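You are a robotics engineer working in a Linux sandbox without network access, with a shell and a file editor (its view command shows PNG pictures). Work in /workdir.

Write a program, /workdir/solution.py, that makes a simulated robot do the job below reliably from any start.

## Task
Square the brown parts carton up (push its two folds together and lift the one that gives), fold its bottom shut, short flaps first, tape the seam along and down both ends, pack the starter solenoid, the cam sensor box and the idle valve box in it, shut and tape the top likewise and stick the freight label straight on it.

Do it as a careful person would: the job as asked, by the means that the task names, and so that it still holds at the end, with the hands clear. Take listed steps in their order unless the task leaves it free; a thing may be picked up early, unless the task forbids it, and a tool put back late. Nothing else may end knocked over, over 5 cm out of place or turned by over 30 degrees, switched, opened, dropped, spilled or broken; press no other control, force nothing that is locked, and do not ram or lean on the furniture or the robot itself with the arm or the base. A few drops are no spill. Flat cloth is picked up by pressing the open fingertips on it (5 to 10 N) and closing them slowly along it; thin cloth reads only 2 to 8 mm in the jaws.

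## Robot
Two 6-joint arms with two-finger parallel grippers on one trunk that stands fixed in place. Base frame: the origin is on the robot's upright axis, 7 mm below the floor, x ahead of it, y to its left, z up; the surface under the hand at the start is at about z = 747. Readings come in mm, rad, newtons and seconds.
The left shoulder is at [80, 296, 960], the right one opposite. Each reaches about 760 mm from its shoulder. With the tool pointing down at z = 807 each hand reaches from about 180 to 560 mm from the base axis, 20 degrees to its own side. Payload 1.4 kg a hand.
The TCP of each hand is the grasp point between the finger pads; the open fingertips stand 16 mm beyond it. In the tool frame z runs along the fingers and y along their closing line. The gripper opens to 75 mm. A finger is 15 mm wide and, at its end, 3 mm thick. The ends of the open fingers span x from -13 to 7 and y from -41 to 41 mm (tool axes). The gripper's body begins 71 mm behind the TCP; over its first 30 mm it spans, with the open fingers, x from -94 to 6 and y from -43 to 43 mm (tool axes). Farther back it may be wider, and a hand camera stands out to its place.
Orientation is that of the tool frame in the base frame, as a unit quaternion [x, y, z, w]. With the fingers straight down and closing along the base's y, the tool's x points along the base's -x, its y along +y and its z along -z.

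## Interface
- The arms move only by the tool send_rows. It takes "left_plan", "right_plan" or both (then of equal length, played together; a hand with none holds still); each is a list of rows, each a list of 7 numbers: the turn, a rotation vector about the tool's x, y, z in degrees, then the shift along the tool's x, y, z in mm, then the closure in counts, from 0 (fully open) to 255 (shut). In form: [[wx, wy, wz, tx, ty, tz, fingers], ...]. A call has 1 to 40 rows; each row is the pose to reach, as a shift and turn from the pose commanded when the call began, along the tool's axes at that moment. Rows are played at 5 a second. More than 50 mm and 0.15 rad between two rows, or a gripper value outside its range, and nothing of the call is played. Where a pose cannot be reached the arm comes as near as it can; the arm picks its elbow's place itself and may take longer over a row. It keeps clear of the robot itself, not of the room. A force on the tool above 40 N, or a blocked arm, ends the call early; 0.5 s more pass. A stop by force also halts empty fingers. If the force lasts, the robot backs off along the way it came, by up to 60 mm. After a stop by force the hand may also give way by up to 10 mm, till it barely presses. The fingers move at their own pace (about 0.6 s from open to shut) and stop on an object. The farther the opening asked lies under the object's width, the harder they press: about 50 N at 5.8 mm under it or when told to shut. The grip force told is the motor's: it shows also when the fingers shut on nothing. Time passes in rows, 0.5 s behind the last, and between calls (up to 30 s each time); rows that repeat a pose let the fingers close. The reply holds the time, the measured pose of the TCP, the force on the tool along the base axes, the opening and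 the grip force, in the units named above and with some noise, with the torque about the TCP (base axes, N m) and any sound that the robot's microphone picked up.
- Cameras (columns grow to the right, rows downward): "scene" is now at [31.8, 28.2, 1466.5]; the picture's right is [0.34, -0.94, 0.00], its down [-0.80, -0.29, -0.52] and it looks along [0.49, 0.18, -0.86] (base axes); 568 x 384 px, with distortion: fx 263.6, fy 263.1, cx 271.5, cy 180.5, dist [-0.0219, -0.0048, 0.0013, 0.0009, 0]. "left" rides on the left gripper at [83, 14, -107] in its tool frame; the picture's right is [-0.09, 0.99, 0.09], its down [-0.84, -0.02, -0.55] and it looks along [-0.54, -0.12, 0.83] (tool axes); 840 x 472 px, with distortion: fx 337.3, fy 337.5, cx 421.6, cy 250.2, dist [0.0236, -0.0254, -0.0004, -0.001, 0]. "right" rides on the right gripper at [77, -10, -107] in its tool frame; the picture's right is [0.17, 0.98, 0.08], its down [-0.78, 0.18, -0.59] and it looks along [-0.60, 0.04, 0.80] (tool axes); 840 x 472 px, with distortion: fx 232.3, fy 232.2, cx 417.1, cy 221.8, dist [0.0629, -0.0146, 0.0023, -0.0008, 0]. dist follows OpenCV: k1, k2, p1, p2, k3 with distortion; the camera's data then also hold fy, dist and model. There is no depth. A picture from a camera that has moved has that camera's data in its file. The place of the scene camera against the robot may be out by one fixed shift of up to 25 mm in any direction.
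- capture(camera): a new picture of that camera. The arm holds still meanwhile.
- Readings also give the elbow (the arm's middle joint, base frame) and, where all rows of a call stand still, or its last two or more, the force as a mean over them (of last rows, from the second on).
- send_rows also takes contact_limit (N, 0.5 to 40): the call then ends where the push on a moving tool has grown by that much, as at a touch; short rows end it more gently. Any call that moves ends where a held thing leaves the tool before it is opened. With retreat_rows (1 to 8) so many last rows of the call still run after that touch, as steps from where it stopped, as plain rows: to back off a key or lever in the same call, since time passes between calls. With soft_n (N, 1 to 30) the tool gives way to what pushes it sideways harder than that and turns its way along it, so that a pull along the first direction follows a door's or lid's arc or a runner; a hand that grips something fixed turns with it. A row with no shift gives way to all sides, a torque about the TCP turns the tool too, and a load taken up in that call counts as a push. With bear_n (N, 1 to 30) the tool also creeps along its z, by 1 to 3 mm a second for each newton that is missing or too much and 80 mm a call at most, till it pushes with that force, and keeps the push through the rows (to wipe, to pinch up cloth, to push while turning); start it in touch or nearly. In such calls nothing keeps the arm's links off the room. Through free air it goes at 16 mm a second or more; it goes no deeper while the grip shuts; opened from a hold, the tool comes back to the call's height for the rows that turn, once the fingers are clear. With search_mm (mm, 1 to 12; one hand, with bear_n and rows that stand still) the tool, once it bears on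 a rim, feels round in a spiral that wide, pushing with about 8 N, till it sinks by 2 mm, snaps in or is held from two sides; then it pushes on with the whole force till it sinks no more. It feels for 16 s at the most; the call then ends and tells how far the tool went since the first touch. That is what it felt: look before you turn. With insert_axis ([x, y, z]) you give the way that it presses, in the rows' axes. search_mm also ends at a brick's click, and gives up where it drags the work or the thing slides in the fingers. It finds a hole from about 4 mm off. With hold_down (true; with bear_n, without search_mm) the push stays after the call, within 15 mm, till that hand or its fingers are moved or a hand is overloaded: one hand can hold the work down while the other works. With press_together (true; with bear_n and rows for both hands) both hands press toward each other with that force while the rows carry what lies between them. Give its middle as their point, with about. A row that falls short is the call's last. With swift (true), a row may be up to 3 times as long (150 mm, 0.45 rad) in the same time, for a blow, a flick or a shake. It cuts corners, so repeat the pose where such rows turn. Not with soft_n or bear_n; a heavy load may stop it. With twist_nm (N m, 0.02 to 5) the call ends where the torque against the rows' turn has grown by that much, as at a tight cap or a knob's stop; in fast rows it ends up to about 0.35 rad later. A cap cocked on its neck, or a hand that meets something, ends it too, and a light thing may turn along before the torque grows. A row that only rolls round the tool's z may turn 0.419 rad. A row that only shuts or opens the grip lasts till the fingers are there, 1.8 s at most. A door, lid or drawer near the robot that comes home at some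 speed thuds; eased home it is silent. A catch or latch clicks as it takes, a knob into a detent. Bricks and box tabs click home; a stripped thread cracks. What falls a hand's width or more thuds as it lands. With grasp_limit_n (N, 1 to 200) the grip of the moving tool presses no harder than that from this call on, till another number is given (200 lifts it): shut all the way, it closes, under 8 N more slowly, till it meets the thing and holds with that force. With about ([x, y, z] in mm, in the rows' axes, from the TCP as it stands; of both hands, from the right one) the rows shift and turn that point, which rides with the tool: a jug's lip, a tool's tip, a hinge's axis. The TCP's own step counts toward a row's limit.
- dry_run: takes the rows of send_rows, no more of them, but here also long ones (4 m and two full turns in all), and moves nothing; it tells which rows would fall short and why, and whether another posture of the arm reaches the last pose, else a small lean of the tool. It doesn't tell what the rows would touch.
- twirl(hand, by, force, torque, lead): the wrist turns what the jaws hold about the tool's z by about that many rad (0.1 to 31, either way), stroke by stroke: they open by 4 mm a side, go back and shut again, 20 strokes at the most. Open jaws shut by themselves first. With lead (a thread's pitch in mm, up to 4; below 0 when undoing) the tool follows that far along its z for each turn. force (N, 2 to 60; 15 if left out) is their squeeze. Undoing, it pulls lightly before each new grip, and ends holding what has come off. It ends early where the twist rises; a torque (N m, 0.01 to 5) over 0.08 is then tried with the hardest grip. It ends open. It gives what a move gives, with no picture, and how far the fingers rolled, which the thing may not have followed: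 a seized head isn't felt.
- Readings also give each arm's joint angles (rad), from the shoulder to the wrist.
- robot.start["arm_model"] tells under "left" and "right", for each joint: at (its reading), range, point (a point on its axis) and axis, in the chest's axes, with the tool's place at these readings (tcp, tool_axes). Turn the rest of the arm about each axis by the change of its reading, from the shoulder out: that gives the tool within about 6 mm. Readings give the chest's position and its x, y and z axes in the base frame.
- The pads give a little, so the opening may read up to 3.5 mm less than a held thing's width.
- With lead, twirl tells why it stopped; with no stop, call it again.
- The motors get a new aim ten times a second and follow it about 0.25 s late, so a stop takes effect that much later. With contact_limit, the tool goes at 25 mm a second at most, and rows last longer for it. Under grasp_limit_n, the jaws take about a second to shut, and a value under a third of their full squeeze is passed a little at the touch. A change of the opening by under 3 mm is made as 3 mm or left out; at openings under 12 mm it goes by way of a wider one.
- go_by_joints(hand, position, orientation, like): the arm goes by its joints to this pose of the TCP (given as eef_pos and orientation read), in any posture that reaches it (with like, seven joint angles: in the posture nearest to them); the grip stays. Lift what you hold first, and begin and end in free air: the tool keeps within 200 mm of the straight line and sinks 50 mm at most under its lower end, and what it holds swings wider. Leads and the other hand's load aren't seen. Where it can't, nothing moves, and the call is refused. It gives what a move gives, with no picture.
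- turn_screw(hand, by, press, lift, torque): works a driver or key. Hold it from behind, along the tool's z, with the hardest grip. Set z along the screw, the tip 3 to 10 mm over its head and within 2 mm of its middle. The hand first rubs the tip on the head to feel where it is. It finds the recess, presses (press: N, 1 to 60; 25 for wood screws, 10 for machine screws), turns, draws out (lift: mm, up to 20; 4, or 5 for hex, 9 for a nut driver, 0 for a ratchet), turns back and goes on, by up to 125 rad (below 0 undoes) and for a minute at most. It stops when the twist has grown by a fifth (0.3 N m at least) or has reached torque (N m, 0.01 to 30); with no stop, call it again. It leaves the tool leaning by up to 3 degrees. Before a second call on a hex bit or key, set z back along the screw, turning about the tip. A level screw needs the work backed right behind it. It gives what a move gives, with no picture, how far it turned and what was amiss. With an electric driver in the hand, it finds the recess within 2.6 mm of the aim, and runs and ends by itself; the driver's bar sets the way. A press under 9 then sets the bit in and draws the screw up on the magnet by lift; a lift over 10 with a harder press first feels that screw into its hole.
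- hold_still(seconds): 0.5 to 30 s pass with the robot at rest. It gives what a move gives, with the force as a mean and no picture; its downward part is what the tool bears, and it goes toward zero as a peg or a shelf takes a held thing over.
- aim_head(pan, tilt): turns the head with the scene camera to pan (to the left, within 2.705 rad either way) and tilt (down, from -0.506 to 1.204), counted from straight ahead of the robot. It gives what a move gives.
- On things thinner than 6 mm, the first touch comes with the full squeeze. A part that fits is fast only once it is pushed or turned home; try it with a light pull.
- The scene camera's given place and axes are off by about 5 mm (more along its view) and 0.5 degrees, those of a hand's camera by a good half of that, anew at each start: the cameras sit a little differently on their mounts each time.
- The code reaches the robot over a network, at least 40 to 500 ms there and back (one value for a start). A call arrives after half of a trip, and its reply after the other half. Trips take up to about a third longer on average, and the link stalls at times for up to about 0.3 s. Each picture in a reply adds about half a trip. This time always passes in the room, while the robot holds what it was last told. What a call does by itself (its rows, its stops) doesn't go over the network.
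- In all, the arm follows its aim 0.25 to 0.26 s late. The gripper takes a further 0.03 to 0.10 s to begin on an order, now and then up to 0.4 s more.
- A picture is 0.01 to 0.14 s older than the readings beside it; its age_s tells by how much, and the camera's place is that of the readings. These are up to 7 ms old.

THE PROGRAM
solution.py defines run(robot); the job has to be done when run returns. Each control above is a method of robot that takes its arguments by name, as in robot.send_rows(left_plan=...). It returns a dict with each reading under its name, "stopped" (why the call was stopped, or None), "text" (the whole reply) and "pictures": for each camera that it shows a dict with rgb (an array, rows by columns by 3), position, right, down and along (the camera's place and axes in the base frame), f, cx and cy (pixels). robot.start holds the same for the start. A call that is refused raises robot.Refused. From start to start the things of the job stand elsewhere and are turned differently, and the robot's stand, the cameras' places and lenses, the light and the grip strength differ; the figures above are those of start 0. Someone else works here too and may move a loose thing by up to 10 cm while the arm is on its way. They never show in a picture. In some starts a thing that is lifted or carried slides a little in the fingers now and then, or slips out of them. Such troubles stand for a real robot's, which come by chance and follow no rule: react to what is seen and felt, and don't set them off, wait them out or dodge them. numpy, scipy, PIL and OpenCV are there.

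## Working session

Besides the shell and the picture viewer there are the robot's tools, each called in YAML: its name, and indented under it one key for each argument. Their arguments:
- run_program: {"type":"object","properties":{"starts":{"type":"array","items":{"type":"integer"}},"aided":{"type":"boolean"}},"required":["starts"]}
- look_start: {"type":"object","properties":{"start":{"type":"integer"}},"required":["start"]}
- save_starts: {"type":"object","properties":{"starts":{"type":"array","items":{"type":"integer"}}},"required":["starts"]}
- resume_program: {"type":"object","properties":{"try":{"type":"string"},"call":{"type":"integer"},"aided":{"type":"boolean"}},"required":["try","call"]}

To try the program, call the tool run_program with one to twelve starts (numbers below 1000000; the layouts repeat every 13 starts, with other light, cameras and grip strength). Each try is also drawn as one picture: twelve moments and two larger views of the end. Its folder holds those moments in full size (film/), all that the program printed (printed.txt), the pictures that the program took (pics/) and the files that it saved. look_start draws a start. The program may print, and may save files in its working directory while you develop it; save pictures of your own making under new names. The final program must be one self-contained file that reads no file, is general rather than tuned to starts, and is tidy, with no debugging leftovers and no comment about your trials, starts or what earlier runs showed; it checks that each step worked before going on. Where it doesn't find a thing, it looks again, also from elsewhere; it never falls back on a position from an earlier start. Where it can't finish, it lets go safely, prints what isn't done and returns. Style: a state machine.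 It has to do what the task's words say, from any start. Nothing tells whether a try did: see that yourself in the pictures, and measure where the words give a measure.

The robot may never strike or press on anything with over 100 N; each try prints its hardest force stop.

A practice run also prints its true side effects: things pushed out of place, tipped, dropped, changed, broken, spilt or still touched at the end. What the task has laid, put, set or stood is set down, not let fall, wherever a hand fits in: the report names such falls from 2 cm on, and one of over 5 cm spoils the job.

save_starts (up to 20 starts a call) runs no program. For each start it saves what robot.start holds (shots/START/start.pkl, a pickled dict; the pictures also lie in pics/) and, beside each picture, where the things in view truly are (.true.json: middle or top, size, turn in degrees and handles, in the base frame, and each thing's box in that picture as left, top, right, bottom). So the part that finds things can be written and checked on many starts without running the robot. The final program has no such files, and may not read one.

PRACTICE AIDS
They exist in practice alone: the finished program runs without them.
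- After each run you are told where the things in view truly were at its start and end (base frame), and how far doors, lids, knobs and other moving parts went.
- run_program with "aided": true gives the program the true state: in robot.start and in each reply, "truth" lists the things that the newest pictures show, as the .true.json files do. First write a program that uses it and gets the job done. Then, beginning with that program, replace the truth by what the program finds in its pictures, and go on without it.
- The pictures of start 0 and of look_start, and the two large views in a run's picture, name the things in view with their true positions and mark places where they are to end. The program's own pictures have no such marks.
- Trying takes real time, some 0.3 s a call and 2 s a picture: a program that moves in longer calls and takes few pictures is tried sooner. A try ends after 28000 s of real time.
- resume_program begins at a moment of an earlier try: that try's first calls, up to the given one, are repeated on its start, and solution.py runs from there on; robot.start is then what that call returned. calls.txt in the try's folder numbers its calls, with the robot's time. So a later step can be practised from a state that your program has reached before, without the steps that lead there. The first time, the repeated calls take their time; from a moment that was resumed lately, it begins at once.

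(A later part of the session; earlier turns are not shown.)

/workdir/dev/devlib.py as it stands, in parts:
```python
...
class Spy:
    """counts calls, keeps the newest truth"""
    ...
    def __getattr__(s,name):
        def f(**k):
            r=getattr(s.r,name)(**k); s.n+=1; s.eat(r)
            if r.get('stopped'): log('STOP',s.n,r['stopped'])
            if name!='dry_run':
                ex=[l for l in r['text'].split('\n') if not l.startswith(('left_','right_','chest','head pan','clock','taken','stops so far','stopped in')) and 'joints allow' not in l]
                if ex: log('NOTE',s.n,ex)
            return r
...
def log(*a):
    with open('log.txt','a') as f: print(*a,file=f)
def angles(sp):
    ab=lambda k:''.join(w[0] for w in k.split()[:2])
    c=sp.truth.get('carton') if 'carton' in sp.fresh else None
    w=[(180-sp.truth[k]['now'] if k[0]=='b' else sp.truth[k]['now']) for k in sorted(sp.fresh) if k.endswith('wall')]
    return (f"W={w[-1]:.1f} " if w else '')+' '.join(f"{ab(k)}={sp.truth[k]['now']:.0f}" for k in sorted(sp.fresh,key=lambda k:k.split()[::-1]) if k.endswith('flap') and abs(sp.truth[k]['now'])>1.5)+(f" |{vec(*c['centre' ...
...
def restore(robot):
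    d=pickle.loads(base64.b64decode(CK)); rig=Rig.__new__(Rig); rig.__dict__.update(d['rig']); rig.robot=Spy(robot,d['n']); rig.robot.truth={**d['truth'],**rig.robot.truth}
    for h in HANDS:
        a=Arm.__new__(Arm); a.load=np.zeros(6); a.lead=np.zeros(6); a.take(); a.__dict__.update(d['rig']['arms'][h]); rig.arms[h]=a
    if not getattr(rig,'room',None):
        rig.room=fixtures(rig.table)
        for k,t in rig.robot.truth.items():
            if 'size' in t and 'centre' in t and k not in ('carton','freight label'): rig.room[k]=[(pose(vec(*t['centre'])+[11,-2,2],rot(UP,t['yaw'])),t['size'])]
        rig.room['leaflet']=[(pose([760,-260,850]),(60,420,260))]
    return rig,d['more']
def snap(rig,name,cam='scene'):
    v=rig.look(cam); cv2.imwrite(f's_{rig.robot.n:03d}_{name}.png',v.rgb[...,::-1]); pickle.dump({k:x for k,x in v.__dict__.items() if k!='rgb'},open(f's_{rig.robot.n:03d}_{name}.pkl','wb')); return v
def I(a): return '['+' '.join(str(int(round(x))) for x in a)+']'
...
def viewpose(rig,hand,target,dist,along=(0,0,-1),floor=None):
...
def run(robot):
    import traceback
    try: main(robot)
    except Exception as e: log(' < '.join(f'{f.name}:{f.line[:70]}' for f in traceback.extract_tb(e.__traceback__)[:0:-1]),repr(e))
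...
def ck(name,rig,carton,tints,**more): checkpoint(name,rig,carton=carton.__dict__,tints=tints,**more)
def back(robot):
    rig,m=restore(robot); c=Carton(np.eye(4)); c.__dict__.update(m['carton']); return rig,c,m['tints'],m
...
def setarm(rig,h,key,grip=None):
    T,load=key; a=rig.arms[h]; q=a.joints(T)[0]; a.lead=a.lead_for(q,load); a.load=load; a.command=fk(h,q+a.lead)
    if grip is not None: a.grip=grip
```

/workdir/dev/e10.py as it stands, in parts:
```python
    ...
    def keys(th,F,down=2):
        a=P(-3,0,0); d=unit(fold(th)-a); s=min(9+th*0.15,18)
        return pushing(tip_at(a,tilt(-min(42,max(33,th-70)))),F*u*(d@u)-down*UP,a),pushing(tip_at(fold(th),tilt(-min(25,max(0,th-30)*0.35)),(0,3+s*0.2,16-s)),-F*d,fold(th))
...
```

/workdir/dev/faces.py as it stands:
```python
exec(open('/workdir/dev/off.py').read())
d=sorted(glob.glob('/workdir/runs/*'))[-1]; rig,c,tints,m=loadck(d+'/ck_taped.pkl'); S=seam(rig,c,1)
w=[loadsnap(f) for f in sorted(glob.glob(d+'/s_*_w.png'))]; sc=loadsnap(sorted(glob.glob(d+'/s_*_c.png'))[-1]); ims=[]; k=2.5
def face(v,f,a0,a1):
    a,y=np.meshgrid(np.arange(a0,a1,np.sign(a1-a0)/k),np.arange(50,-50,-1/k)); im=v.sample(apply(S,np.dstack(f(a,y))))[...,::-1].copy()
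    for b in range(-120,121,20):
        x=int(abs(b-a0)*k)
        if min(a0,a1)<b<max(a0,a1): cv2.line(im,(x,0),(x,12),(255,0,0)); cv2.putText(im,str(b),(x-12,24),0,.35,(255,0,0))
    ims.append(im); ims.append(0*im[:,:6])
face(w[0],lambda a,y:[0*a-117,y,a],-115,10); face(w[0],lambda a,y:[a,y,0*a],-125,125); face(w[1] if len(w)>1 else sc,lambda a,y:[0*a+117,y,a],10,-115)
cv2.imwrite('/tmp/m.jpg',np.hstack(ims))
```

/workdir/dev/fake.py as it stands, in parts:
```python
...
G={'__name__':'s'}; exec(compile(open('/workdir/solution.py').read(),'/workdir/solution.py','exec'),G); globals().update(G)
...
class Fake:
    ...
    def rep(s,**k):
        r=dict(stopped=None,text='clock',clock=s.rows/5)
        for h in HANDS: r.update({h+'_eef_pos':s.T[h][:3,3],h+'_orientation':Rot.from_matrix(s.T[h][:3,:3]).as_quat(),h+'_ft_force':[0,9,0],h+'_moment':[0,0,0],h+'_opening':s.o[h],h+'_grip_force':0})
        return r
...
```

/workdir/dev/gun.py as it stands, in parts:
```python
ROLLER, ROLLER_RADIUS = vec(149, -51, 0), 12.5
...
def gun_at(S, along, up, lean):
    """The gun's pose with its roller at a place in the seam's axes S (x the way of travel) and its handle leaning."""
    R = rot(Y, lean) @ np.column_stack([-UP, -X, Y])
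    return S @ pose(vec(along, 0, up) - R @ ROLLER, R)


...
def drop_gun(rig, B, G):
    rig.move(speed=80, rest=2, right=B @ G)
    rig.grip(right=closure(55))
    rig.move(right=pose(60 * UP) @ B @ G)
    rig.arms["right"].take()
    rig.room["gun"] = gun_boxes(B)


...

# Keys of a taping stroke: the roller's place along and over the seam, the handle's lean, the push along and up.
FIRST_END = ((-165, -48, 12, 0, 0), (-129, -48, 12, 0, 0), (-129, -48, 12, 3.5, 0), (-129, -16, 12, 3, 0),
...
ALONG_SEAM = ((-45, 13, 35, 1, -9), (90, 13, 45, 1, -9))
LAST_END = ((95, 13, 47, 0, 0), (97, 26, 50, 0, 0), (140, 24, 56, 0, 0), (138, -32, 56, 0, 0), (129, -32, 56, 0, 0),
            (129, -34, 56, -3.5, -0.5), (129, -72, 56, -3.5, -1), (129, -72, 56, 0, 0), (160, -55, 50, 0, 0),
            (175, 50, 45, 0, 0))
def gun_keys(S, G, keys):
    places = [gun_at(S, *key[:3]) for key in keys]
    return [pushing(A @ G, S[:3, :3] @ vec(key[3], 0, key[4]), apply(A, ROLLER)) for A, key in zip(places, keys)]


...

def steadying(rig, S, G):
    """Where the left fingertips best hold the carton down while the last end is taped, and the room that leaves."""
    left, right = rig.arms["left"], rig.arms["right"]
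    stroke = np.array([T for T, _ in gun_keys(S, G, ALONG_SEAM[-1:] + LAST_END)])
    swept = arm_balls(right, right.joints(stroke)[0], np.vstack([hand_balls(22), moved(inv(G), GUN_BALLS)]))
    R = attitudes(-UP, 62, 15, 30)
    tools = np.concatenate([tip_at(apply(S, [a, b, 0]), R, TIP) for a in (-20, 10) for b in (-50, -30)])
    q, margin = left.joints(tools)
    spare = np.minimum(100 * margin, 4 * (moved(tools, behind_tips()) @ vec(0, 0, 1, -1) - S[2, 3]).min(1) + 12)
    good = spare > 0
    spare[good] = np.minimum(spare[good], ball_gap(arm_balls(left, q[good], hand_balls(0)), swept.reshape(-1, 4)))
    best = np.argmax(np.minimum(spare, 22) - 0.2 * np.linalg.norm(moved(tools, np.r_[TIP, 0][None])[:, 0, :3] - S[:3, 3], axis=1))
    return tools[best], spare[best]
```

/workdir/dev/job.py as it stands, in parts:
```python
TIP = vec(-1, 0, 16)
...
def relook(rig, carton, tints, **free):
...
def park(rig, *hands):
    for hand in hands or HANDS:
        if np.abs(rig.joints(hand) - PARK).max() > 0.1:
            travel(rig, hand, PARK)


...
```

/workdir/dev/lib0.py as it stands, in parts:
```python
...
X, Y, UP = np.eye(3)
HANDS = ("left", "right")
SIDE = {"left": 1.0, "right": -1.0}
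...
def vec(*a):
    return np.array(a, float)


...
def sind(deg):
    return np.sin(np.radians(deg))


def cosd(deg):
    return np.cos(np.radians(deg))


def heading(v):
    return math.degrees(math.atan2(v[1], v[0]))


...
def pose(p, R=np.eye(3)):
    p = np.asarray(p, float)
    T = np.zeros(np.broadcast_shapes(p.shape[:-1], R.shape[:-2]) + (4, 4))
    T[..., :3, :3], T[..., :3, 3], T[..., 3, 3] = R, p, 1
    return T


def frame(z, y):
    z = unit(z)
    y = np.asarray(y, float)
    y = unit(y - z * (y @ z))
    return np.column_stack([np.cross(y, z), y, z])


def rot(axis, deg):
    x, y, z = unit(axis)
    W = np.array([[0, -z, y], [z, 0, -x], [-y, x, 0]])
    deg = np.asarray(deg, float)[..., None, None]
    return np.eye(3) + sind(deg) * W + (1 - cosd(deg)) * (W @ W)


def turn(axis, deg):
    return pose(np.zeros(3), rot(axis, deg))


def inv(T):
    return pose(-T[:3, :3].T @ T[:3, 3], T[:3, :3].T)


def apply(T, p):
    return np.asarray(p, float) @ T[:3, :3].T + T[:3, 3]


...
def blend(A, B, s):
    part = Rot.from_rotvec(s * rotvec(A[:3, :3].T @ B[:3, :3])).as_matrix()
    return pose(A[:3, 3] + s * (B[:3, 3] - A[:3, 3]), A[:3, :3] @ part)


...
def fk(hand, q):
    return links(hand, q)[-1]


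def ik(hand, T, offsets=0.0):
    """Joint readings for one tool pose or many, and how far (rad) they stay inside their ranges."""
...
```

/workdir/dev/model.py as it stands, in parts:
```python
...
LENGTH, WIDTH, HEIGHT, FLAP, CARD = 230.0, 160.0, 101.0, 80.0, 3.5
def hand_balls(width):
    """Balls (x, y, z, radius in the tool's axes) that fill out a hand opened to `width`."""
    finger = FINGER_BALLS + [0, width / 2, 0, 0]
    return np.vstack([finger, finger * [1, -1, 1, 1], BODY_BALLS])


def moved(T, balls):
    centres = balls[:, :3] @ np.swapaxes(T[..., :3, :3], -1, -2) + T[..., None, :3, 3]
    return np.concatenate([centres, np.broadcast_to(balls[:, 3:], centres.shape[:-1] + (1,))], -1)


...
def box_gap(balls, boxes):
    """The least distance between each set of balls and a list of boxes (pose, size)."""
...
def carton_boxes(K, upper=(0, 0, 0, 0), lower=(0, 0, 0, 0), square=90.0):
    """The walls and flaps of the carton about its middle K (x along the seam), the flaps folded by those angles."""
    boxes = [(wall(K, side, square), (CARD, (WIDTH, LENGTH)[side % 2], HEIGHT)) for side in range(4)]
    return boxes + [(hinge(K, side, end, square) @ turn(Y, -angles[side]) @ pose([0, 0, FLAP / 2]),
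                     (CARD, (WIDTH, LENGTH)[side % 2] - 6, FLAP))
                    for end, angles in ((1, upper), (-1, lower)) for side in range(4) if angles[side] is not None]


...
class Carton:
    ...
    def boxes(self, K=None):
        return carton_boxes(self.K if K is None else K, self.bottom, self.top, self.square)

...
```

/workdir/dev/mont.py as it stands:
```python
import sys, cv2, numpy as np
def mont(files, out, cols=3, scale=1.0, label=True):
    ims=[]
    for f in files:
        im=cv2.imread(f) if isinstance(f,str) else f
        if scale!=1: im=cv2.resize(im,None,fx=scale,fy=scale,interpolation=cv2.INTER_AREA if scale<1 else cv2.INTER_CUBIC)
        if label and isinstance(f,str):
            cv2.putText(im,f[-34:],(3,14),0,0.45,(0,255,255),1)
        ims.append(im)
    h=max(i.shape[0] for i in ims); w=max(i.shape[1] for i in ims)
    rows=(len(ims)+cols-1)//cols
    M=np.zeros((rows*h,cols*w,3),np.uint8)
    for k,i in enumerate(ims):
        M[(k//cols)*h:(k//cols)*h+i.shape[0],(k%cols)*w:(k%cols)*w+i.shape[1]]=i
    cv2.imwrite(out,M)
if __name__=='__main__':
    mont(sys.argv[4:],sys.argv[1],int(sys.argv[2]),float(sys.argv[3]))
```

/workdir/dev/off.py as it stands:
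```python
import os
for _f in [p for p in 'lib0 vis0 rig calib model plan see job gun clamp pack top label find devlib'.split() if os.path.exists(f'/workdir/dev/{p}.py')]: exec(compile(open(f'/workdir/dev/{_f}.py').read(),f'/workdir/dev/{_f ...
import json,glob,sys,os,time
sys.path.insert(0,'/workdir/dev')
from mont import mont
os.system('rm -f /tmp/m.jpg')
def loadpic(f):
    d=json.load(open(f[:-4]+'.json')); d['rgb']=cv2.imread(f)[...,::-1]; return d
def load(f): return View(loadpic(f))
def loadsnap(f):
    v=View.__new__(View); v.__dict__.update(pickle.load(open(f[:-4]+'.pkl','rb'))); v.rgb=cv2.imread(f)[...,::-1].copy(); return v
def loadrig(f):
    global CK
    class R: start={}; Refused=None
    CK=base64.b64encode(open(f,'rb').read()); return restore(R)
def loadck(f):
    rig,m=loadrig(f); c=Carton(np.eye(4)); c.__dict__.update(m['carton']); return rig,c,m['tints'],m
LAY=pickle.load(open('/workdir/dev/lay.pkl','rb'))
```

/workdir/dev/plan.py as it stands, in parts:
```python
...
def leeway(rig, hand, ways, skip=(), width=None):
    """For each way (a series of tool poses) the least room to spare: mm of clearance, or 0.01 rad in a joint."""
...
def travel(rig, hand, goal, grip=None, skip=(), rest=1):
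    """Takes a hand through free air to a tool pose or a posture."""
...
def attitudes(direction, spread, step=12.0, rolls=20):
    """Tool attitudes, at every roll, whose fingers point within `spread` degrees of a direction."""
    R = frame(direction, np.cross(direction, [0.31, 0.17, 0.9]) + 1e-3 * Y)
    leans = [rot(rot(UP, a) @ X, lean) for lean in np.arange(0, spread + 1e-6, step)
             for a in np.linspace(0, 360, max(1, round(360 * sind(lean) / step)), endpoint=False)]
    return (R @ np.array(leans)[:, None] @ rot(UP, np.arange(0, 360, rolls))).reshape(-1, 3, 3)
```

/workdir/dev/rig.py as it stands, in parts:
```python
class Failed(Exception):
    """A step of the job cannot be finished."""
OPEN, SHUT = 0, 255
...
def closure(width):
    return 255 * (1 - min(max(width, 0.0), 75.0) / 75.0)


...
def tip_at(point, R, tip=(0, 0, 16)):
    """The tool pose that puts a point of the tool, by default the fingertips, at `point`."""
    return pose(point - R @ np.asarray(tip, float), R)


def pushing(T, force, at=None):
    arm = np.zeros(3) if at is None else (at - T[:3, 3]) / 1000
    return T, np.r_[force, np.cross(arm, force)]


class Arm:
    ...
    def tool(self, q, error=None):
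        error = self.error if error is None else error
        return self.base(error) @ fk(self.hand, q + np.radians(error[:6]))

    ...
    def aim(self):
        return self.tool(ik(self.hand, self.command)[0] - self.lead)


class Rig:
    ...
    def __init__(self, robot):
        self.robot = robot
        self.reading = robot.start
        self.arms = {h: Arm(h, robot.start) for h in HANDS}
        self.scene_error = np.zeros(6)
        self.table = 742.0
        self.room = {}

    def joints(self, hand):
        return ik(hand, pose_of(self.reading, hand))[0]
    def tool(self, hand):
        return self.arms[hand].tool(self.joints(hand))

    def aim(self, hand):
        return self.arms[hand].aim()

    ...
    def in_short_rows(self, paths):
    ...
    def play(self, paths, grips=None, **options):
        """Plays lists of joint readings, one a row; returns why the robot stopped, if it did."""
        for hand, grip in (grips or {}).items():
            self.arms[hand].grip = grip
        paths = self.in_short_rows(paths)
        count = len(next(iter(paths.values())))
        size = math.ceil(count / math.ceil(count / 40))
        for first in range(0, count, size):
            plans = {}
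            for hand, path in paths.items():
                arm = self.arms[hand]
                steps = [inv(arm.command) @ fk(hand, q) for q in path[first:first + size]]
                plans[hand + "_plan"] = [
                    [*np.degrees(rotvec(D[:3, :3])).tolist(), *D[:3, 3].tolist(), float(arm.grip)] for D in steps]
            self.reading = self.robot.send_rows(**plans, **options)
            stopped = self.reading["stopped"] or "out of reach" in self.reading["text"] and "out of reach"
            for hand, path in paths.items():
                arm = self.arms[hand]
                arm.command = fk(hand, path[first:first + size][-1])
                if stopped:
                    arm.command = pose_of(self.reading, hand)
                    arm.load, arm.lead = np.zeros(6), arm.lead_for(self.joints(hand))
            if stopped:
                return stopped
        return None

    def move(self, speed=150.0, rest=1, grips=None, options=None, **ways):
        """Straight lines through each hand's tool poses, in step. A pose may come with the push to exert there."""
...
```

View /tmp/m.jpg

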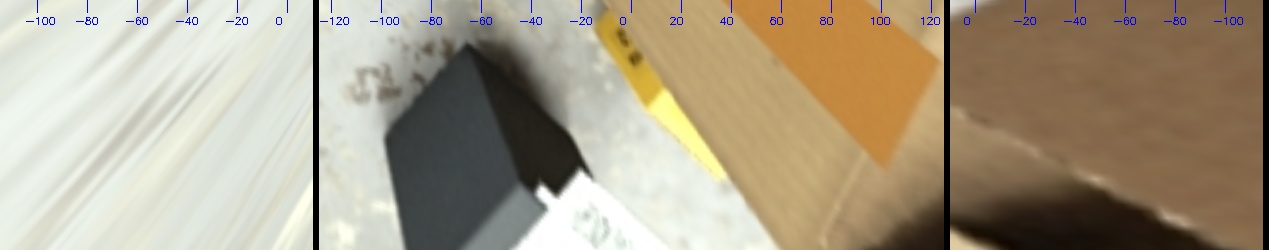

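```bash
cd /workdir; python3 - <<'E'
s=open('dev/gun.py').read()
a=s.index("# Keys of a taping"); b=s.index("def steadying")
s=s[:a]+'''END, OVER = LENGTH / 2 + 2 + ROLLER_RADIUS, ROLLER_RADIUS
WALL_PUSH, SEAM_PUSH = 5.0, 8.5
# Places that a stroke passes: the roller along and over the seam, and the handle's lean.
FIRST_HALF = ((-165, -48, 12), (-END, -48, 12), (-END, 30, 20), (-108, OVER, 35), (-45, OVER, 35))
SECOND_HALF = ((85, OVER, 45), (END, 26, 54), (END, -10, 54), (END, -60, 54), (160, -50, 50), (175, 60, 45))


def flap_hold(S, along, up):
    """The left hand astride the seam, its fingers' sloped edges on both long flaps."""
    return S @ tip_at(vec(along, 0, up), rot(Y, 52) @ frame(-UP, -Y), TIP)


'''+s[b:]
s=s.replace("stroke = np.array([T for T, _ in gun_keys(S, G, ALONG_SEAM[-1:] + LAST_END)])","stroke = np.array([gun_at(S, *place) @ G for place in SECOND_HALF])")
s+='''

class Stroke:
    """One strip of tape: up the far end, along the seam S and down the near end, the gun gripped at G."""

    def __init__(self, rig, S, G):
        self.rig, self.S, self.G = rig, S, G
        self.hold = None
        self.broken = False

    def roller(self):
        return apply(inv(self.S) @ self.rig.tool("right") @ inv(self.G), ROLLER)

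    def key(self, along, up, lean, ahead=0.0, down=0.0):
        A = gun_at(self.S, along, up, lean)
        return pushing(A @ self.G, ahead * self.S[:3, 0] - down * UP, apply(A, ROLLER))

    def press(self, T, down, ahead=0.0):
        return pushing(T, ahead * self.S[:3, 0] - down * UP, apply(T, TIP))

    def go(self, *keys):
        """Moves the roller while the left hand, if it holds the carton, pushes back. True if tape was heard to run."""
        ways = {"right": [self.key(*key) for key in keys]}
        if self.hold is not None:
            ways["left"] = [self.press(self.hold, 15, -0.9 * (*key, 0)[3]) for key in keys]
        if self.rig.move(speed=70, rest=2, **ways):
            raise Failed("the tape gun's stroke was stopped")
        self.broken |= "snap" in self.rig.heard; log(self.rig.robot.n, I(keys[-1]), I(self.roller()), I(apply(inv(self.S) @ self.rig.tool('left'), TIP)), self.rig.heard)
        return "rip" in self.rig.heard

    def settle(self, along, up, lean):
        """Brings the roller to a place in free air against the joints' friction; gives the place to ask for."""
        asked = vec(along, 0, up)
        for _ in range(3):
            miss = (vec(along, 0, up) - self.roller()) * [1, 0, 1]
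            if np.abs(miss).max() < 2.5:
                break
            asked += np.clip(miss, -8, 8)
            self.go((asked[0], asked[2], lean))
        return asked[0], asked[2]

    def shut_flaps(self):
        rig = self.rig
        travel(rig, "right", self.key(*FIRST_HALF[0])[0], rest=0)
        travel(rig, "left", flap_hold(self.S, 45, 85), OPEN, rest=0)
        for up, width, force in ((45, 75, 2), (25, 64, 8), (0, 50, 15)):
            self.hold = flap_hold(self.S, 45, up)
            rig.move(speed=70, grips={"left": closure(width)}, left=self.press(self.hold, force))

    def up_the_far_end(self):
        if not self.go((-END, -48, 12), (-END, -48, 12, WALL_PUSH)):
            raise Failed("the tape does not stick to the far end")
        self.go((-END, -25, 12, WALL_PUSH))
        for up in (0, 8):
            if self.go((-END, up, 12, WALL_PUSH)):
                break
        wall = self.roller()[0] - 2
        self.S = self.S @ pose((wall + END) * X)
        self.go((-END - 5, up, 12), (-END - 5, 32, 22), (-109, 30, 35))

    def along_the_seam(self):
        rig = self.rig
        for edge in (-108, -104, -100):
            along, _ = self.settle(edge, 26, 35)
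            if self.go((along, OVER + 4, 35), (along, OVER, 35, 0, 5.5)) and self.roller()[2] > 5:
                break
            self.go((-END - 8, 0, 30), (-END - 5, 32, 30), (edge + 4, 30, 35))
        else:
            raise Failed("the roller finds no hold on the seam")
        self.go((along + 6, OVER, 35, 0.5, SEAM_PUSH), (-75, OVER, 35, 1, SEAM_PUSH))
        self.hold = None
        rig.move(speed=80, right=self.key(-45, OVER, 35, 1, SEAM_PUSH),
                 left=[self.press(flap_hold(self.S, *place), force) for *place, force in ((100, 3, 10), (130, 12, 0), (155, 70, 0))])
        park(rig, "left")
        self.go((85, OVER, 45, 1, SEAM_PUSH))

    def down_the_near_end(self):
        rig = self.rig
        T, _ = steadying(rig, self.S, self.G)
        travel(rig, "left", pose(35 * UP) @ T, SHUT)
        rig.move(speed=100, left=[T, self.press(T, 15)])
        self.hold = T
        asked = 85
        for edge in (106, 110):
            asked += edge - self.roller()[0]
            if self.go((asked, OVER, 50, 1, 6.5)) and self.roller()[0] > 102:
                break
        self.go((108, OVER + 4, 50), (110, 28, 52), (END + 9, 26, 54), (END + 7, -6, 54))
        for edge in (-7, -12, -17):
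            _, up = self.settle(END + 6, edge, 54)
            if self.go((END, up, 54), (END, up, 54, -WALL_PUSH)) and self.roller()[2] < 0:
                break
            self.go((END + 8, up, 54))
        self.go((END, -58, 54, -WALL_PUSH))
        broken = self.broken
        self.go((END, -58, 54), *SECOND_HALF[-2:])
        self.broken, self.hold = broken, None
        rig.move(left=[T, pose(35 * UP) @ T])
        park(rig, "left")
'''
open('dev/gun.py','w').write(s)
s=open('dev/rig.py').read()
s=s.replace('''        self.room = {}
''','''        self.room = {}
        self.heard = []
''')
s=s.replace('''        paths = self.in_short_rows(paths)
''','''        paths, self.heard = self.in_short_rows(paths), []
''')
s=s.replace('''            stopped = self.reading["stopped"] or''','''            self.heard += [sound for line in self.reading["text"].splitlines() if line.startswith("heard:")
                           for sound in line[6:].replace(",", " ").split()]
            stopped = self.reading["stopped"] or''')
open('dev/rig.py','w').write(s)
E
sed -i "s/'stops so far','stopped in'/'stops so far','stopped in','heard: rip','heard: snap'/" dev/devlib.py
cat > dev/e32.py <<'E'
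def main(robot):
    rig,c,tints,m=back(robot); S,G,B2,A=m['S'],m['G'],m['B'],m['A']; rig.robot.n=205
    G0=G; st=Stroke(rig,S,G); st.hold=flap_hold(S,45,0)
    setarm(rig,'right',st.key(-165,-55,15)); setarm(rig,'left',st.press(st.hold,16),closure(50))
    if hasattr(robot,'T'): robot.T={h:a.command for h,a in rig.arms.items()}
    st.G=G=pose(7*X)@G
    st.up_the_far_end(); st.along_the_seam(); st.down_the_near_end(); log('broken',st.broken)
    travel(rig,'right',pose(50*UP)@B2@G0); drop_gun(rig,B2,G0)
    travel(rig,'right',viewpose(rig,'right',apply(S,[-135,0,-20]),300,S[:3,:3]@vec(.6,-.4,-.7)),OPEN,rest=3); snap(rig,'w','right')
    park(rig); relook(rig,c,tints)
    ck('taped',rig,c,tints,A=A,B=B2,G=G,S=S)
E
python3 - <<'E'
s=open('/workdir/dev/fake.py').read()
s=s.replace("r=dict(stopped=None,text='clock',clock=s.rows/5)","r=dict(stopped=None,text='heard: rip',clock=s.rows/5); rig=G.get('RIG'); T={h:fk(h,ik(h,s.T[h])[0]-rig.arms[h].lead) for h in HANDS}")
s=s.replace("h+'_eef_pos':s.T[h][:3,3],h+'_orientation':Rot.from_matrix(s.T[h][:3,:3])","h+'_eef_pos':T[h][:3,3],h+'_orientation':Rot.from_matrix(T[h][:3,:3])")
open('/workdir/dev/fake.py','w').write(s)
s=open('/workdir/dev/devlib.py').read()
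s=s.replace("rig.robot=Spy(robot,d['n']);","rig.robot=Spy(robot,d['n']); globals()['RIG']=rig;")
open('/workdir/dev/devlib.py','w').write(s)
E
./b dev/e32.py runs/049_start8/ck_steady.pkl | tail -3
```

```text
broken False
seen [499 -111 865] 147 moved [0 0 0] 88 [90 90 90 90] [0 0 0 0] 1.0 
checkpoint taped 233 76.6 s
```

resume_program:
  try: "049_start8"
  call: 205

```text
start 8: the program ran to its end; ended at 413 s after 1 calls; force stops 0; side effects: wj carton back bottom is still touched; wj carton front bottom is still touched; wj tape gun is still touched; picture: runs/055_start8/film.png
truly, at the start (base frame, mm): brown parts carton middle [378.0, -123.0, 734.0], turned -96.0 degrees; starter solenoid middle [320.0, 281.0, 756.0], turned 68.0 degrees; brown parts carton inside top [334.0, -118.0, 816.0], turned -96.0 degrees; cam sensor box middle [309.0, 148.0, 752.0], turned 46.0 degrees; idle valve box middle [412.0, 137.0, 757.0], turned 110.0 degrees; freight label middle [549.0, 137.0, 808.0], turned -69.0 degrees; brown parts carton left wall middle [382.0, -88.0, 741.0], turned to 2.0 degrees (shut 90.0, open 0.0); brown parts carton front bottom flap middle [287.0, -113.0, 734.0], turned to 0.0 degrees (shut 90.0, open 0.0); brown parts carton left bottom flap middle [295.0, -79.0, 741.0], turned to 0.0 degrees (shut 90.0, open 0.0); brown parts carton back wall middle [362.0, -282.0, 744.0], turned to 178.0 degrees (shut 90.0, open 0.0); brown parts carton front top flap middle [469.0, -132.0, 734.0], turned to 0.0 degrees (shut 90.0, open 0.0); brown parts carton left top flap middle [469.0, -97.0, 741.0], turned to 0.0 degrees (shut 90.0, open 0.0); brown parts carton back bottom flap middle [271.0, -272.0, 744.0], turned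 to 0.0 degrees (shut 90.0, open 0.0); brown parts carton back top flap middle [453.0, -291.0, 744.0], turned to 0.0 degrees (shut 90.0, open 0.0); label feeder middle [574.0, 146.0, 770.0], turned -69.0 degrees; red tape gun middle [470.0, -464.0, 761.0], turned -20.0 degrees
truly, at the end (base frame, mm): brown parts carton middle [520.0, -39.0, 864.0], turned 146.0 degrees; starter solenoid middle [320.0, 281.0, 756.0], turned 68.0 degrees; cam sensor box middle [309.0, 148.0, 752.0], turned 46.0 degrees; idle valve box middle [412.0, 138.0, 757.0], turned 109.0 degrees; freight label middle [549.0, 137.0, 808.0], turned -69.0 degrees; brown parts carton right bottom flap middle [411.0, -64.0, 911.0], turned to 90.0 degrees (shut 90.0, open 0.0); brown parts carton front bottom flap middle [498.0, -73.0, 914.0], turned to 90.3 degrees (shut 90.0, open 0.0); brown parts carton back bottom flap middle [451.0, -141.0, 915.0], turned to 89.8 degrees (shut 90.0, open 0.0); red tape gun middle [607.0, -193.0, 1010.0], turned -38.0 degrees; brown parts carton right wall middle [378.0, -42.0, 864.0], turned to 89.9 degrees (shut 90.0, open 0.0); brown parts carton back wall middle [429.0, -175.0, 864.0], turned to 90.1 degrees (shut 90.0, open 0.0); brown parts carton right top flap middle [378.0, -42.0, 777.0], turned to -0.0 degrees (shut 90.0, open 0.0); brown parts carton back top flap middle [429.0, -174.0, 773.0], turned to 1.0 degrees (shut 90.0, open 0.0); leaflet middle [776.0, -247.0, 865.0], turned -92.0 degrees; label feeder middle [574.0, 146.0, 770.0], turned -69.0 degrees
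truly, parts that move: brown parts carton left wall turns from 90 (shut) to 0 (open) degrees: 2 at the start, 2 to 2 on the way, 2 at the end; brown parts carton front bottom flap turns from 90 (shut) to 0 (open) degrees: 0 at the start, 0 to 90.3 on the way, 90.3 at the end; brown parts carton left bottom flap turns from 90 (shut) to 0 (open) degrees: 0 at the start, 0 to 0 on the way, 0 at the end; brown parts carton back wall turns from 90 (shut) to 0 (open) degrees: 178 at the start, 90.1 to 178 on the way, 90.1 at the end; brown parts carton front top flap turns from 90 (shut) to 0 (open) degrees: 0 at the start, 0 to 0 on the way, 0 at the end; brown parts carton left top flap turns from 90 (shut) to 0 (open) degrees: 0 at the start, 0 to 0 on the way, 0 at the end; brown parts carton back bottom flap turns from 90 (shut) to 0 (open) degrees: 0 at the start, 0 to 90.3 on the way, 89.8 at the end; brown parts carton back top flap turns from 90 (shut) to 0 (open) degrees: 0 at the start, 0 to 1 on the way, 1 at the end
```

```bash
cd /workdir; ./last 2 1 | cut -c1-190; python3 dev/faces.py
```

```text
/workdir/runs/055_start8
206 [-130 -48 12 5] [-118 1 -52] [32 -1 6] []
up_the_far_end:raise Failed("the tape does not stick to the far end") < main:st.up_the_far_end(); st.along_the_seam(); st.down_the_near_end(); log( Failed('the tape does not stick to the farTraceback (most recent call last):
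  File "/workdir/dev/faces.py", line 2, in <module>
    d=sorted(glob.glob('/workdir/runs/*'))[-1]; rig,c,tints,m=loadck(d+'/ck_taped.pkl'); S=seam(rig,c,1)
                                                              ~~~~~~^^^^^^^^^^^^^^^^^^^
  File "<string>", line 17, in loadck
  File "<string>", line 15, in loadrig
FileNotFoundError: [Errno 2] No such file or directory: '/workdir/runs/055_start8/ck_taped.pkl'
```

View /tmp/m.jpg

```text
The path /tmp/m.jpg does not exist. Please provide a valid path.
```

```bash
cd /workdir; python3 - <<'E'
s=open('dev/gun.py').read()
s=s.replace("def flap_hold(S, along, up):","def flap_hold(S, along, up, tilt=52.0):").replace("rot(Y, 52) @ frame","rot(Y, tilt) @ frame")
s=s.replace('''    def up_the_far_end(self):
''','''    def up_the_far_end(self):
        self.hold = flap_hold(self.S, 45, 3, 34)
        self.go(FIRST_HALF[0])
''')
s=s.replace('''        self.go((-END - 5, up, 12), (-END - 5, 32, 22), (-109, 30, 35))
''','''        self.go((-END - 5, up, 12))
        self.hold = flap_hold(self.S, 45, 0)
        self.go((-END - 5, 32, 22), (-109, 30, 35))
''').replace("self.press(self.hold, 15, -0.9","self.press(self.hold, 17, -0.9")
open('dev/gun.py','w').write(s)
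E
./b dev/e32.py runs/049_start8/ck_steady.pkl | tail -1
```

```text
checkpoint taped 235 81.2 s
```

resume_program:
  try: "049_start8"
  call: 205

```text
start 8: the program ran to its end; ended at 496 s after 30 calls; force stops 0; side effects: none; picture: runs/056_start8/film.png
truly, at the start (base frame, mm): brown parts carton middle [378.0, -123.0, 734.0], turned -96.0 degrees; starter solenoid middle [320.0, 281.0, 756.0], turned 68.0 degrees; brown parts carton inside top [334.0, -118.0, 816.0], turned -96.0 degrees; cam sensor box middle [309.0, 148.0, 752.0], turned 46.0 degrees; idle valve box middle [412.0, 137.0, 757.0], turned 110.0 degrees; freight label middle [549.0, 137.0, 808.0], turned -69.0 degrees; brown parts carton left wall middle [382.0, -88.0, 741.0], turned to 2.0 degrees (shut 90.0, open 0.0); brown parts carton front bottom flap middle [287.0, -113.0, 734.0], turned to 0.0 degrees (shut 90.0, open 0.0); brown parts carton left bottom flap middle [295.0, -79.0, 741.0], turned to 0.0 degrees (shut 90.0, open 0.0); brown parts carton back wall middle [362.0, -282.0, 744.0], turned to 178.0 degrees (shut 90.0, open 0.0); brown parts carton front top flap middle [469.0, -132.0, 734.0], turned to 0.0 degrees (shut 90.0, open 0.0); brown parts carton left top flap middle [469.0, -97.0, 741.0], turned to 0.0 degrees (shut 90.0, open 0.0); brown parts carton back bottom flap middle [271.0, -272.0, 744.0], turned to 0.0 degrees (shut 90.0, open 0.0); brown parts carton back top flap middle [453.0, -291.0, 744.0], turned to 0.0 degrees (shut 90.0, open 0.0); label feeder middle [574.0, 146.0, 770.0], turned -69.0 degrees; red tape gun middle [470.0, -464.0, 761.0], turned -20.0 degrees
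truly, at the end (base frame, mm): brown parts carton middle [534.0, -19.0, 864.0], turned 147.0 degrees; starter solenoid middle [320.0, 281.0, 756.0], turned 68.0 degrees; brown parts carton inside top [489.0, -87.0, 909.0], turned 147.0 degrees; cam sensor box middle [309.0, 148.0, 752.0], turned 46.0 degrees; idle valve box middle [412.0, 138.0, 757.0], turned 109.0 degrees; freight label middle [549.0, 137.0, 808.0], turned -69.0 degrees; red tape gun middle [438.0, -470.0, 761.0], turned 46.0 degrees
truly, parts that move: brown parts carton left wall turns from 90 (shut) to 0 (open) degrees: 2 at the start, 2 to 89.9 on the way, 89.9 at the end; brown parts carton front bottom flap turns from 90 (shut) to 0 (open) degrees: 0 at the start, 0 to 90.3 on the way, 90.3 at the end; brown parts carton left bottom flap turns from 90 (shut) to 0 (open) degrees: 0 at the start, 0 to 90 on the way, 90 at the end; brown parts carton back wall turns from 90 (shut) to 0 (open) degrees: 178 at the start, 90.1 to 178 on the way, 90.1 at the end; brown parts carton front top flap turns from 90 (shut) to 0 (open) degrees: 0 at the start, 0 to 0 on the way, 0 at the end; brown parts carton left top flap turns from 90 (shut) to 0 (open) degrees: 0 at the start, 0 to 1.1 on the way, 1.1 at the end; brown parts carton back bottom flap turns from 90 (shut) to 0 (open) degrees: 0 at the start, 0 to 90.3 on the way, 90.3 at the end; brown parts carton back top flap turns from 90 (shut) to 0 (open) degrees: 0 at the start, 0 to 1.4 on the way, 1.4 at the end
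```

```bash
cd /workdir; ./last 2 1 | cut -c1-190; python3 dev/faces.py 2>/dev/null
```

```text
/workdir/runs/056_start8
206 [-165 -48 12] [-162 -1 -45] [39 1 4] []
207 [-130 -48 12 5] [-126 0 -50] [36 2 5] ['rip']
208 [-130 -25 12 5] [-126 0 -33] [36 2 5] ['rip']
209 [-130 0 12 5] [-126 1 -7] [36 2 5] ['rip']
210 [-134 0 12] [-136 1 1] [37 2 4] []
211 [-109 30 35] [-107 -1 29] [41 -2 3] []
212 [-109 23 35] [-107 -1 25] [41 -2 3] []
213 [-109 12 35 0 6] [-105 -2 13] [41 -2 3] ['rip']
214 [-75 12 35 1 8] [-74 -1 11] [38 -2 4] ['rip']
217 [85 12 45 1 8] [91 -3 12] [674 -422 71] ['rip', 'rip', 'rip']
220 [100 12 50 1 6] [106 -3 12] [9 -29 6] ['rip']
221 [136 -6 54] [139 -1 -3] [10 -28 5] []
222 [132 -11 54] [135 -3 -6] [10 -28 5] []
223 [130 -11 54 -5] [128 -1 -7] [12 -27 3] ['rip']
224 [130 -58 54 -5] [129 -4 -51] [12 -27 3] ['rip']
225 [175 60 45] [175 -3 62] [10 -29 5] ['snap']
broken False
seen [504 -87 865] 148 moved [5 24 0] 88 [90 90 90 90] [0 0 0 0] 0.77 
checkpoint taped 235
```

View /tmp/m.jpg

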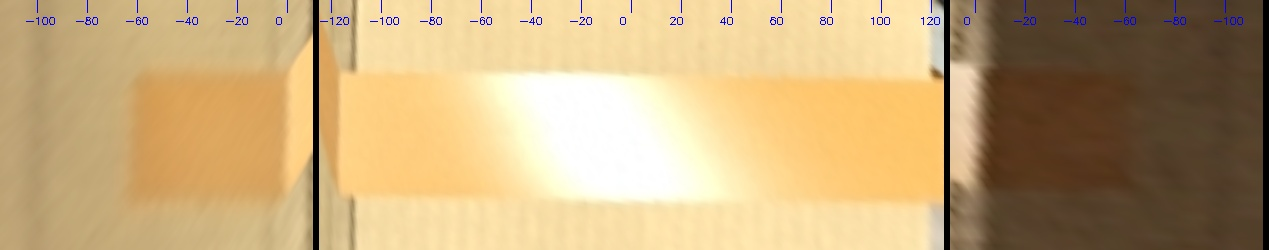

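```bash
cd /workdir; cat > /tmp/s4.py <<'E'
exec(open('/workdir/dev/off.py').read())
import itertools
rig,c,tints,m=loadck('runs/056_start8/ck_taped.pkl'); L=rig.arms['left']
K=pose([0,0,HEIGHT/2+2],rot(X,180)); walls=carton_boxes(K,(None,)*4,(0,)*4); FLOOR=7
SZ=dict(sol=vec(104,53,48),cam=vec(106,48,42),val=vec(79,58,53))
opts=[(o,t,r) for o in (-1,-.5,0,.5,1) for t in range(-24,31,6) for r in (-10,-5,0,5,10)]
def best(name,u,v,others):
    s=SZ[name]; om=12 if name=='sol' else s[0]/2-20
    T=np.array([pose([u+o*om,v,FLOOR+(s[2]-12 if name!='sol' else s[2]/2+6)],rot(X,r)@rot(Y,-t)@frame(-UP,-Y)) for o,t,r in opts])
    B=moved(T,hand_balls(s[1]+8)); a=box_gap(B,walls); b=box_gap(B,others) if others else a*0+99
    g=np.minimum(a,b+3); k=np.argmax(g-0.05*np.abs(opts)[:,2]-0.01*np.abs(opts)[:,1]); return round(g[k],1),opts[k]
def box(n,u,v): return (pose([u,v,FLOOR+SZ[n][2]/2]),SZ[n])
for arr in ([('cam',52,31),('sol',52,-30),('val',-58,0)],[('cam',52,34),('sol',30,-32),('val',-66,0)],[('cam',52,31),('val',-66,29),('sol',0,-31)],[('sol',52,0),('cam',-54,33),('val',-50,-32)],
  [('val',66,0),('cam',-40,33),('sol',-35,-31)],[('val',66,28),('cam',-52,30),('sol',10,-32)],[('val',66,28),('sol',-45,29),('cam',10,-29)],[('sol',52,28),('val',-66,28),('cam',0,-29)]):
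    print([(n,u,v,*best(n,u,v,[box(*x) for x in arr[:i]])) for i,(n,u,v) in enumerate(arr)])
print([ (I(T[:3,3]),s) for T,s in walls[:2]])
E
python3 /tmp/s4.py | sed 's/np.float64//g'; python3 - <<'E'
import json
for t in json.load(open('/workdir/shots/8/pics/000_scene.true.json')):
    if 'carton' in t['name'] and 'flap' not in t['name']: print({k:v for k,v in t.items() if k in('name','size','centre','top','yaw')})
E
```

```text
[('cam', 52, 31, (5.1), (-1, 12, 10)), ('sol', 52, -30, (-2.6), (1, 0, -5)), ('val', -58, 0, (-0.4), (1, -24, 0))]
[('cam', 52, 34, (2.1), (-1, 12, 10)), ('sol', 30, -32, (0.3), (-1, 12, -10)), ('val', -66, 0, (0.4), (1, -24, 0))]
[('cam', 52, 31, (5.1), (-1, 12, 10)), ('val', -66, 29, (0.4), (1, -24, 10)), ('sol', 0, -31, (-1.6), (1, 6, -5))]
[('sol', 52, 0, (15.6), (0.5, 30, 0)), ('cam', -54, 33, (0.9), (1, -6, 10)), ('val', -50, -32, (0.9), (0.5, -24, -10))]
[('val', 66, 0, (16.6), (-1, 24, 0)), ('cam', -40, 33, (5.2), (1, 0, 10)), ('sol', -35, -31, (-0.4), (0.5, -12, -5))]
[('val', 66, 28, (0.4), (-0.5, 24, 10)), ('cam', -52, 30, (2.9), (1, -6, 5)), ('sol', 10, -32, (-1.4), (-0.5, 0, -5))]
[('val', 66, 28, (0.4), (-0.5, 24, 10)), ('sol', -45, 29, (2.8), (1, -18, 10)), ('cam', 10, -29, (-3.8), (0, 6, 0))]
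[('sol', 52, 28, (4.3), (-1, 18, 10)), ('val', -66, 28, (0.4), (1, -24, 10)), ('cam', 0, -29, (-4.0), (0, 0, 0))]
[('[115 0 52]', (3.5, 160.0, 101.0)), ('[0 -82 53]', (3.5, 230.0, 101.0))]Traceback (most recent call last):
  File "<stdin>", line 3, in <module>
TypeError: string indices must be integers, not 'str'
```

```bash
cd /workdir; cat > /tmp/s5.py <<'E'
exec(open('/workdir/dev/off.py').read())
print([k for k in LAY[0]])
for l in range(13):
    print(l,*[f"{k[:3] if k!='label feeder' else 'fee'}{I([*t['centre'][:2],t['yaw']])}" for k,t in sorted(LAY[l].items()) if 'carton' not in k and 'freight' not in k])
E
python3 /tmp/s5.py | cut -c1-400
```

```text
['starter solenoid', 'brown parts carton inside', 'cam sensor box', 'idle valve box', 'freight label', 'label feeder', 'brown parts carton']
0 cam[445 380 40] idl[448 285 -88] fee[580 222 -125] sta[343 258 -37]
1 cam[401 310 66] idl[541 74 10] fee[518 257 -98] sta[403 139 -6]
2 cam[597 25 97] idl[606 248 -39] red[241 -475 2] sta[512 120 -110]
3 cam[403 209 -46] idl[433 325 -55] fee[617 170 -100] sta[269 169 -92]
4 cam[398 67 -36] idl[515 100 -178] sta[523 266 67]
5 cam[529 245 124] idl[516 104 44] fee[661 146 -95] sta[384 223 78]
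6 cam[575 363 -165] idl[439 149 -160] sta[554 126 176]
7 cam[339 111 102] idl[445 78 -4] sta[422 299 122]
8 cam[309 148 46] idl[412 137 110] fee[574 146 -69] red[470 -464 -20] sta[320 281 68]
9 cam[284 118 133] idl[368 32 108] fee[543 130 -95] sta[358 230 -124]
10 cam[281 241 118] idl[336 362 -166] fee[512 394 -82] sta[401 238 -20]
11 cam[608 79 121] idl[451 251 -146] sta[385 127 -130]
12 cam[354 73 -13] idl[506 108 21] fee[554 257 -101] sta[389 261 132]
```

```bash
cd /workdir; cat > /tmp/s4.py <<'E'
exec(open('/workdir/dev/off.py').read())
rig,c,tints,m=loadck('runs/056_start8/ck_taped.pkl'); L=rig.arms['left']; print(L.error[:6],rig.arms['right'].error[:6]); L.error*=0; rig.table=742
K=pose([0,0,HEIGHT/2+2],rot(X,180)); walls=carton_boxes(K,(None,)*4,(0,)*4); FLOOR=7
SZ=dict(sol=vec(100,51,47),cam=vec(101,46,40),val=vec(75,55,50))
opts=np.array([(o,t,r,w) for o in (-1,-.5,0,.5,1) for t in range(-24,31,6) for r in range(-20,21,5) for w in (-8,0,8)])
def cands(name,u,v,others):
    s=SZ[name]; om=12 if name=='sol' else s[0]/2-18
    T=np.array([pose([u,v,FLOOR+s[2]/2+s[1]/2*abs(sind(r))],rot(UP,w)@rot(X,r))@pose([o*om,0,s[2]/2-12 if name!='sol' else 6],rot(Y,-t)@frame(-UP,-Y)) for o,t,r,w in opts])
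    B=moved(T,hand_balls(s[1]+8)); a=box_gap(B,walls); b=box_gap(B,others) if others else a*0+99
    g=np.minimum(a,b+3); return T[g>0],g[g>0],opts[g>0]
def box(n,u,v): return (pose([u,v,FLOOR+SZ[n][2]/2]),SZ[n])
for arr0 in ([('val',66,0),('cam',-42,40),('sol',-32,-25)],[('val',66,0),('sol',-32,38),('cam',-42,-25)],[('cam',52,40),('sol',45,-26),('val',-55,0)],[('sol',52,0),('cam',-54,40),('val',-45,-27)],[('cam',52,0),('val',-45,37),('sol',-50,-27)]):
  for sg in (1,-1):
    arr=[(n,u,v*sg) for n,u,v in arr0]
    C=[cands(n,u,v,[box(*x) for x in arr[:i]]) for i,(n,u,v) in enumerate(arr)]; res=[]
    for yaw in range(0,360,15):
        hy=117*abs(sind(yaw))+84*abs(cosd(yaw)); hx=117*abs(cosd(yaw))+84*abs(sind(yaw))
        for x in (235+hx,265+hx,295+hx):
            P=pose([x,-25-hy,rig.table],rot(UP,yaw)); r=[]
            for T,g,o in C:
                s=np.minimum(g,0.5*leeway(rig,'left',(P@T)[:,None],[k for k in rig.room if k!='robot']+['arm'])); r.append((round(s.max()),I(o[np.argmax(s)]*[2,1,1,1])))
            res.append((min(a for a,_ in r),yaw,I(P[:2,3]),r))
    print(arr); [print('   ',*x) for x in sorted(res)[::-1][:2]]
E
time python3 /tmp/s4.py | sed "s/np.float64//g; s/'//g"
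```

```text
[-0.4  0.9  0.  -4.8  1.1  7. ] [ 0.2  0.2 -0.2 -3.2  0.   0.2]
[(val, 66, 0), (cam, -42, 40), (sol, -32, -25)]
    3 180 [352 -109] [(7, [-1 24 15 0]), (6, [2 0 15 0]), (3, [1 -12 -5 0])]
    2 240 [366 -168] [(12, [-2 24 15 -8]), (6, [2 0 15 0]), (2, [2 -6 0 0])]
[(val, 66, 0), (cam, -42, -40), (sol, -32, 25)]
    3 180 [352 -109] [(7, [-1 24 15 0]), (3, [0 -24 -15 0]), (3, [1 -12 5 0])]
    2 15 [400 -136] [(15, [-2 24 -15 8]), (6, [2 0 -20 0]), (2, [2 -6 0 0])]
[(val, 66, 0), (sol, -32, 38), (cam, -42, -25)]
    2 240 [366 -168] [(12, [-2 24 15 -8]), (3, [1 -12 20 0]), (2, [2 0 0 0])]
    2 195 [370 -136] [(6, [-1 24 15 0]), (3, [1 -12 15 0]), (2, [0 -24 0 0])]
[(val, 66, 0), (sol, -32, -38), (cam, -42, 25)]
    2 180 [352 -109] [(7, [-1 24 15 0]), (3, [-2 -24 -15 0]), (2, [0 -24 0 0])]
    2 15 [400 -136] [(15, [-2 24 -15 8]), (3, [1 -12 -20 0]), (2, [1 -12 0 0])]
[(cam, 52, 40), (sol, 45, -26), (val, -55, 0)]
    2 15 [400 -136] [(2, [-2 18 5 8]), (3, [-2 12 -20 8]), (2, [2 -18 -10 0])]
    2 15 [370 -136] [(4, [0 30 10 8]), (3, [-2 18 -5 0]), (2, [2 -18 -10 0])]
[(cam, 52, -40), (sol, 45, 26), (val, -55, 0)]
    2 15 [400 -136] [(9, [-2 12 -20 0]), (3, [-2 18 5 0]), (2, [2 -18 -10 0])]
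    2 15 [370 -136] [(9, [-2 12 -20 0]), (3, [-2 18 5 0]), (2, [2 -18 -10 0])]
[(sol, 52, 0), (cam, -54, 40), (val, -45, -27)]
    2 180 [382 -109] [(2, [-2 18 10 8]), (2, [1 -24 10 -8]), (3, [1 -18 -5 0])]
    2 180 [352 -109] [(7, [-1 24 10 8]), (2, [1 -24 10 -8]), (4, [2 -12 -5 0])]
[(sol, 52, 0), (cam, -54, -40), (val, -45, 27)]
    2 180 [382 -109] [(2, [-2 18 10 8]), (2, [1 -24 -10 8]), (4, [2 -12 10 0])]
    2 180 [352 -109] [(7, [-1 24 10 8]), (2, [1 -24 -10 8]), (4, [2 -12 10 0])]Traceback (most recent call last):
  File "/tmp/s4.py", line 21, in <module>
    s=np.minimum(g,0.5*leeway(rig,'left',(P@T)[:,None],[k for k in rig.room if k!='robot']+['arm'])); r.append((round(s.max()),I(o[np.argmax(s)]*[2,1,1,1])))
                                                                                                                      ~~~~~^^
    return umr_maximum(a, axis, None, out, keepdims, initial, where)
ValueError: zero-size array to reduction operation maximum which has no identity

real	0m4.819s
user	0m4.885s
sys	0m0.110s
```

```bash
cd /workdir; cat > dev/clamp.py <<'E'
def clamp_way(rig, hand, frames, rolls, half, slant):
    """Tool poses that keep the fingertips on a face whose outward normal is the x of `frames` while it rolls."""
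    R = rot(UP, -rolls) 
    R = attitudes(-X, slant, 11, 15)[:, None] @ rot(UP, -rolls)
    points = np.outer(half + np.r_[18, np.zeros(len(rolls) - 2), 18], X)
    tools = frames @ tip_at(points, R, TIP)
    spare = leeway(rig, hand, tools, ("carton", "arm"), 0.0)
    best = np.argmax(np.minimum(spare, 20) - 30 * R[:, 0, 0, 2])
    return spare[best], tools[best]


def turn_over(rig, carton, goals, force=8.0):
    """Takes the carton between the fingertips, by two flaps near their creases, and stands it on its bottom."""
    point, best = vec(0, 0, -HEIGHT / 2 - 14), (0,)
    shares = np.r_[0, 0, np.linspace(0, 1, 9), 1, 1]
    axis = Y * np.sign(carton.K[1, 1])
    for goal in goals:
        K = goal if goal[1, :3] @ axis > 0 else goal @ turn(UP, 180)
        A, B = (pose(apply(T, point), rot(UP, heading(T[:3, :3] @ axis))) for T in (carton.K, K))
        frames = np.array([blend(A, B, s) for s in shares])
        frames[2:-2, 2, 3] = rig.table + 16 + np.maximum(66 * cosd(180 * shares), -118 * cosd(180 * shares))[2:-2] + 122 * sind(180 * shares[2:-2])
        for angle in (180, -180):
            ways = {"left": clamp_way(rig, "left", frames, angle * shares, WIDTH / 2 + 4, 33),
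                    "right": clamp_way(rig, "right", frames @ turn(UP, 180), -angle * shares, WIDTH / 2 + 4, 33)}
            log(angle,[round(w[0]) for w in ways.values()],[w[1][0,:3,2]@frames[0,:3,:3] for w in ways.values()])
            best = max(best, (min(w[0] for w in ways.values()), K, frames, ways), key=lambda b: b[0])
    if not best[0]:
        raise Failed("the hands cannot take the carton between them")
    _, K, frames, ways = best
    for hand in HANDS:
        travel(rig, hand, ways[hand][1][0], SHUT, rest=0)

    def key(h, k, f=force):
        T = ways[h][1][k]
        return pushing(T, -f * SIDE[h] * frames[k, :3, 0] + 0.8 * (1 < k < 11) * UP, apply(T, TIP))

    def rep(tag):
        snap(rig, 'cl'); t = rig.robot.truth
        log(tag, *[I(apply(rig.tool(h), TIP) - apply(rig.aim(h), TIP)) + I(rig.force(h)) for h in HANDS], angles(rig.robot))
        return np.linalg.norm(apply(rig.tool('left'), TIP) - apply(rig.tool('right'), TIP)) > 150
    rig.move(speed=70, **{h: [ways[h][1][1], key(h, 1)] for h in HANDS}); rep('squeezed')
    for part in ([2], [3, 4], [5, 6], [7, 8], [9, 10], [11]):
        rig.move(speed=120, **{h: [key(h, k) for k in part] for h in HANDS})
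        if not rep(part): break
    rig.move(speed=50, **{h: list(ways[h][1][-2:]) for h in HANDS})
    carton.K = K
    rig.room["carton"] = carton.boxes()
    park(rig)


def upright(rig, x, y, yaw):
    return pose([x, y, rig.table + HEIGHT / 2 + 2], rot(UP, yaw) @ rot(X, 180))
E
cat > dev/e25.py <<'E'
def main(robot):
    rig,c,tints,m=back(robot); c.square=90.
    turn_over(rig,c,[upright(rig,355,-112,0)]); relook(rig,c,tints); ck('up',rig,c,tints,**{k:m[k] for k in 'ABG'})
E
./b dev/e25.py runs/056_start8/ck_taped.pkl >/dev/null; cut -c1-150 /tmp/fake/log.txt
```

```text
180 [-5, 22] [array([-0.8, -0.5, -0.3]), array([ 0.9, -0.1, -0.4])]
-180 [-1, -2] [array([-0.8, -0.5, -0.3]), array([ 0.8, -0.3, -0.4])]
turn_over:raise Failed("the hands cannot take the carton between them") < main:turn_over(rig,c,[upright(rig,355,-112,0)]); relook(rig,c,tints); ck('u 
```

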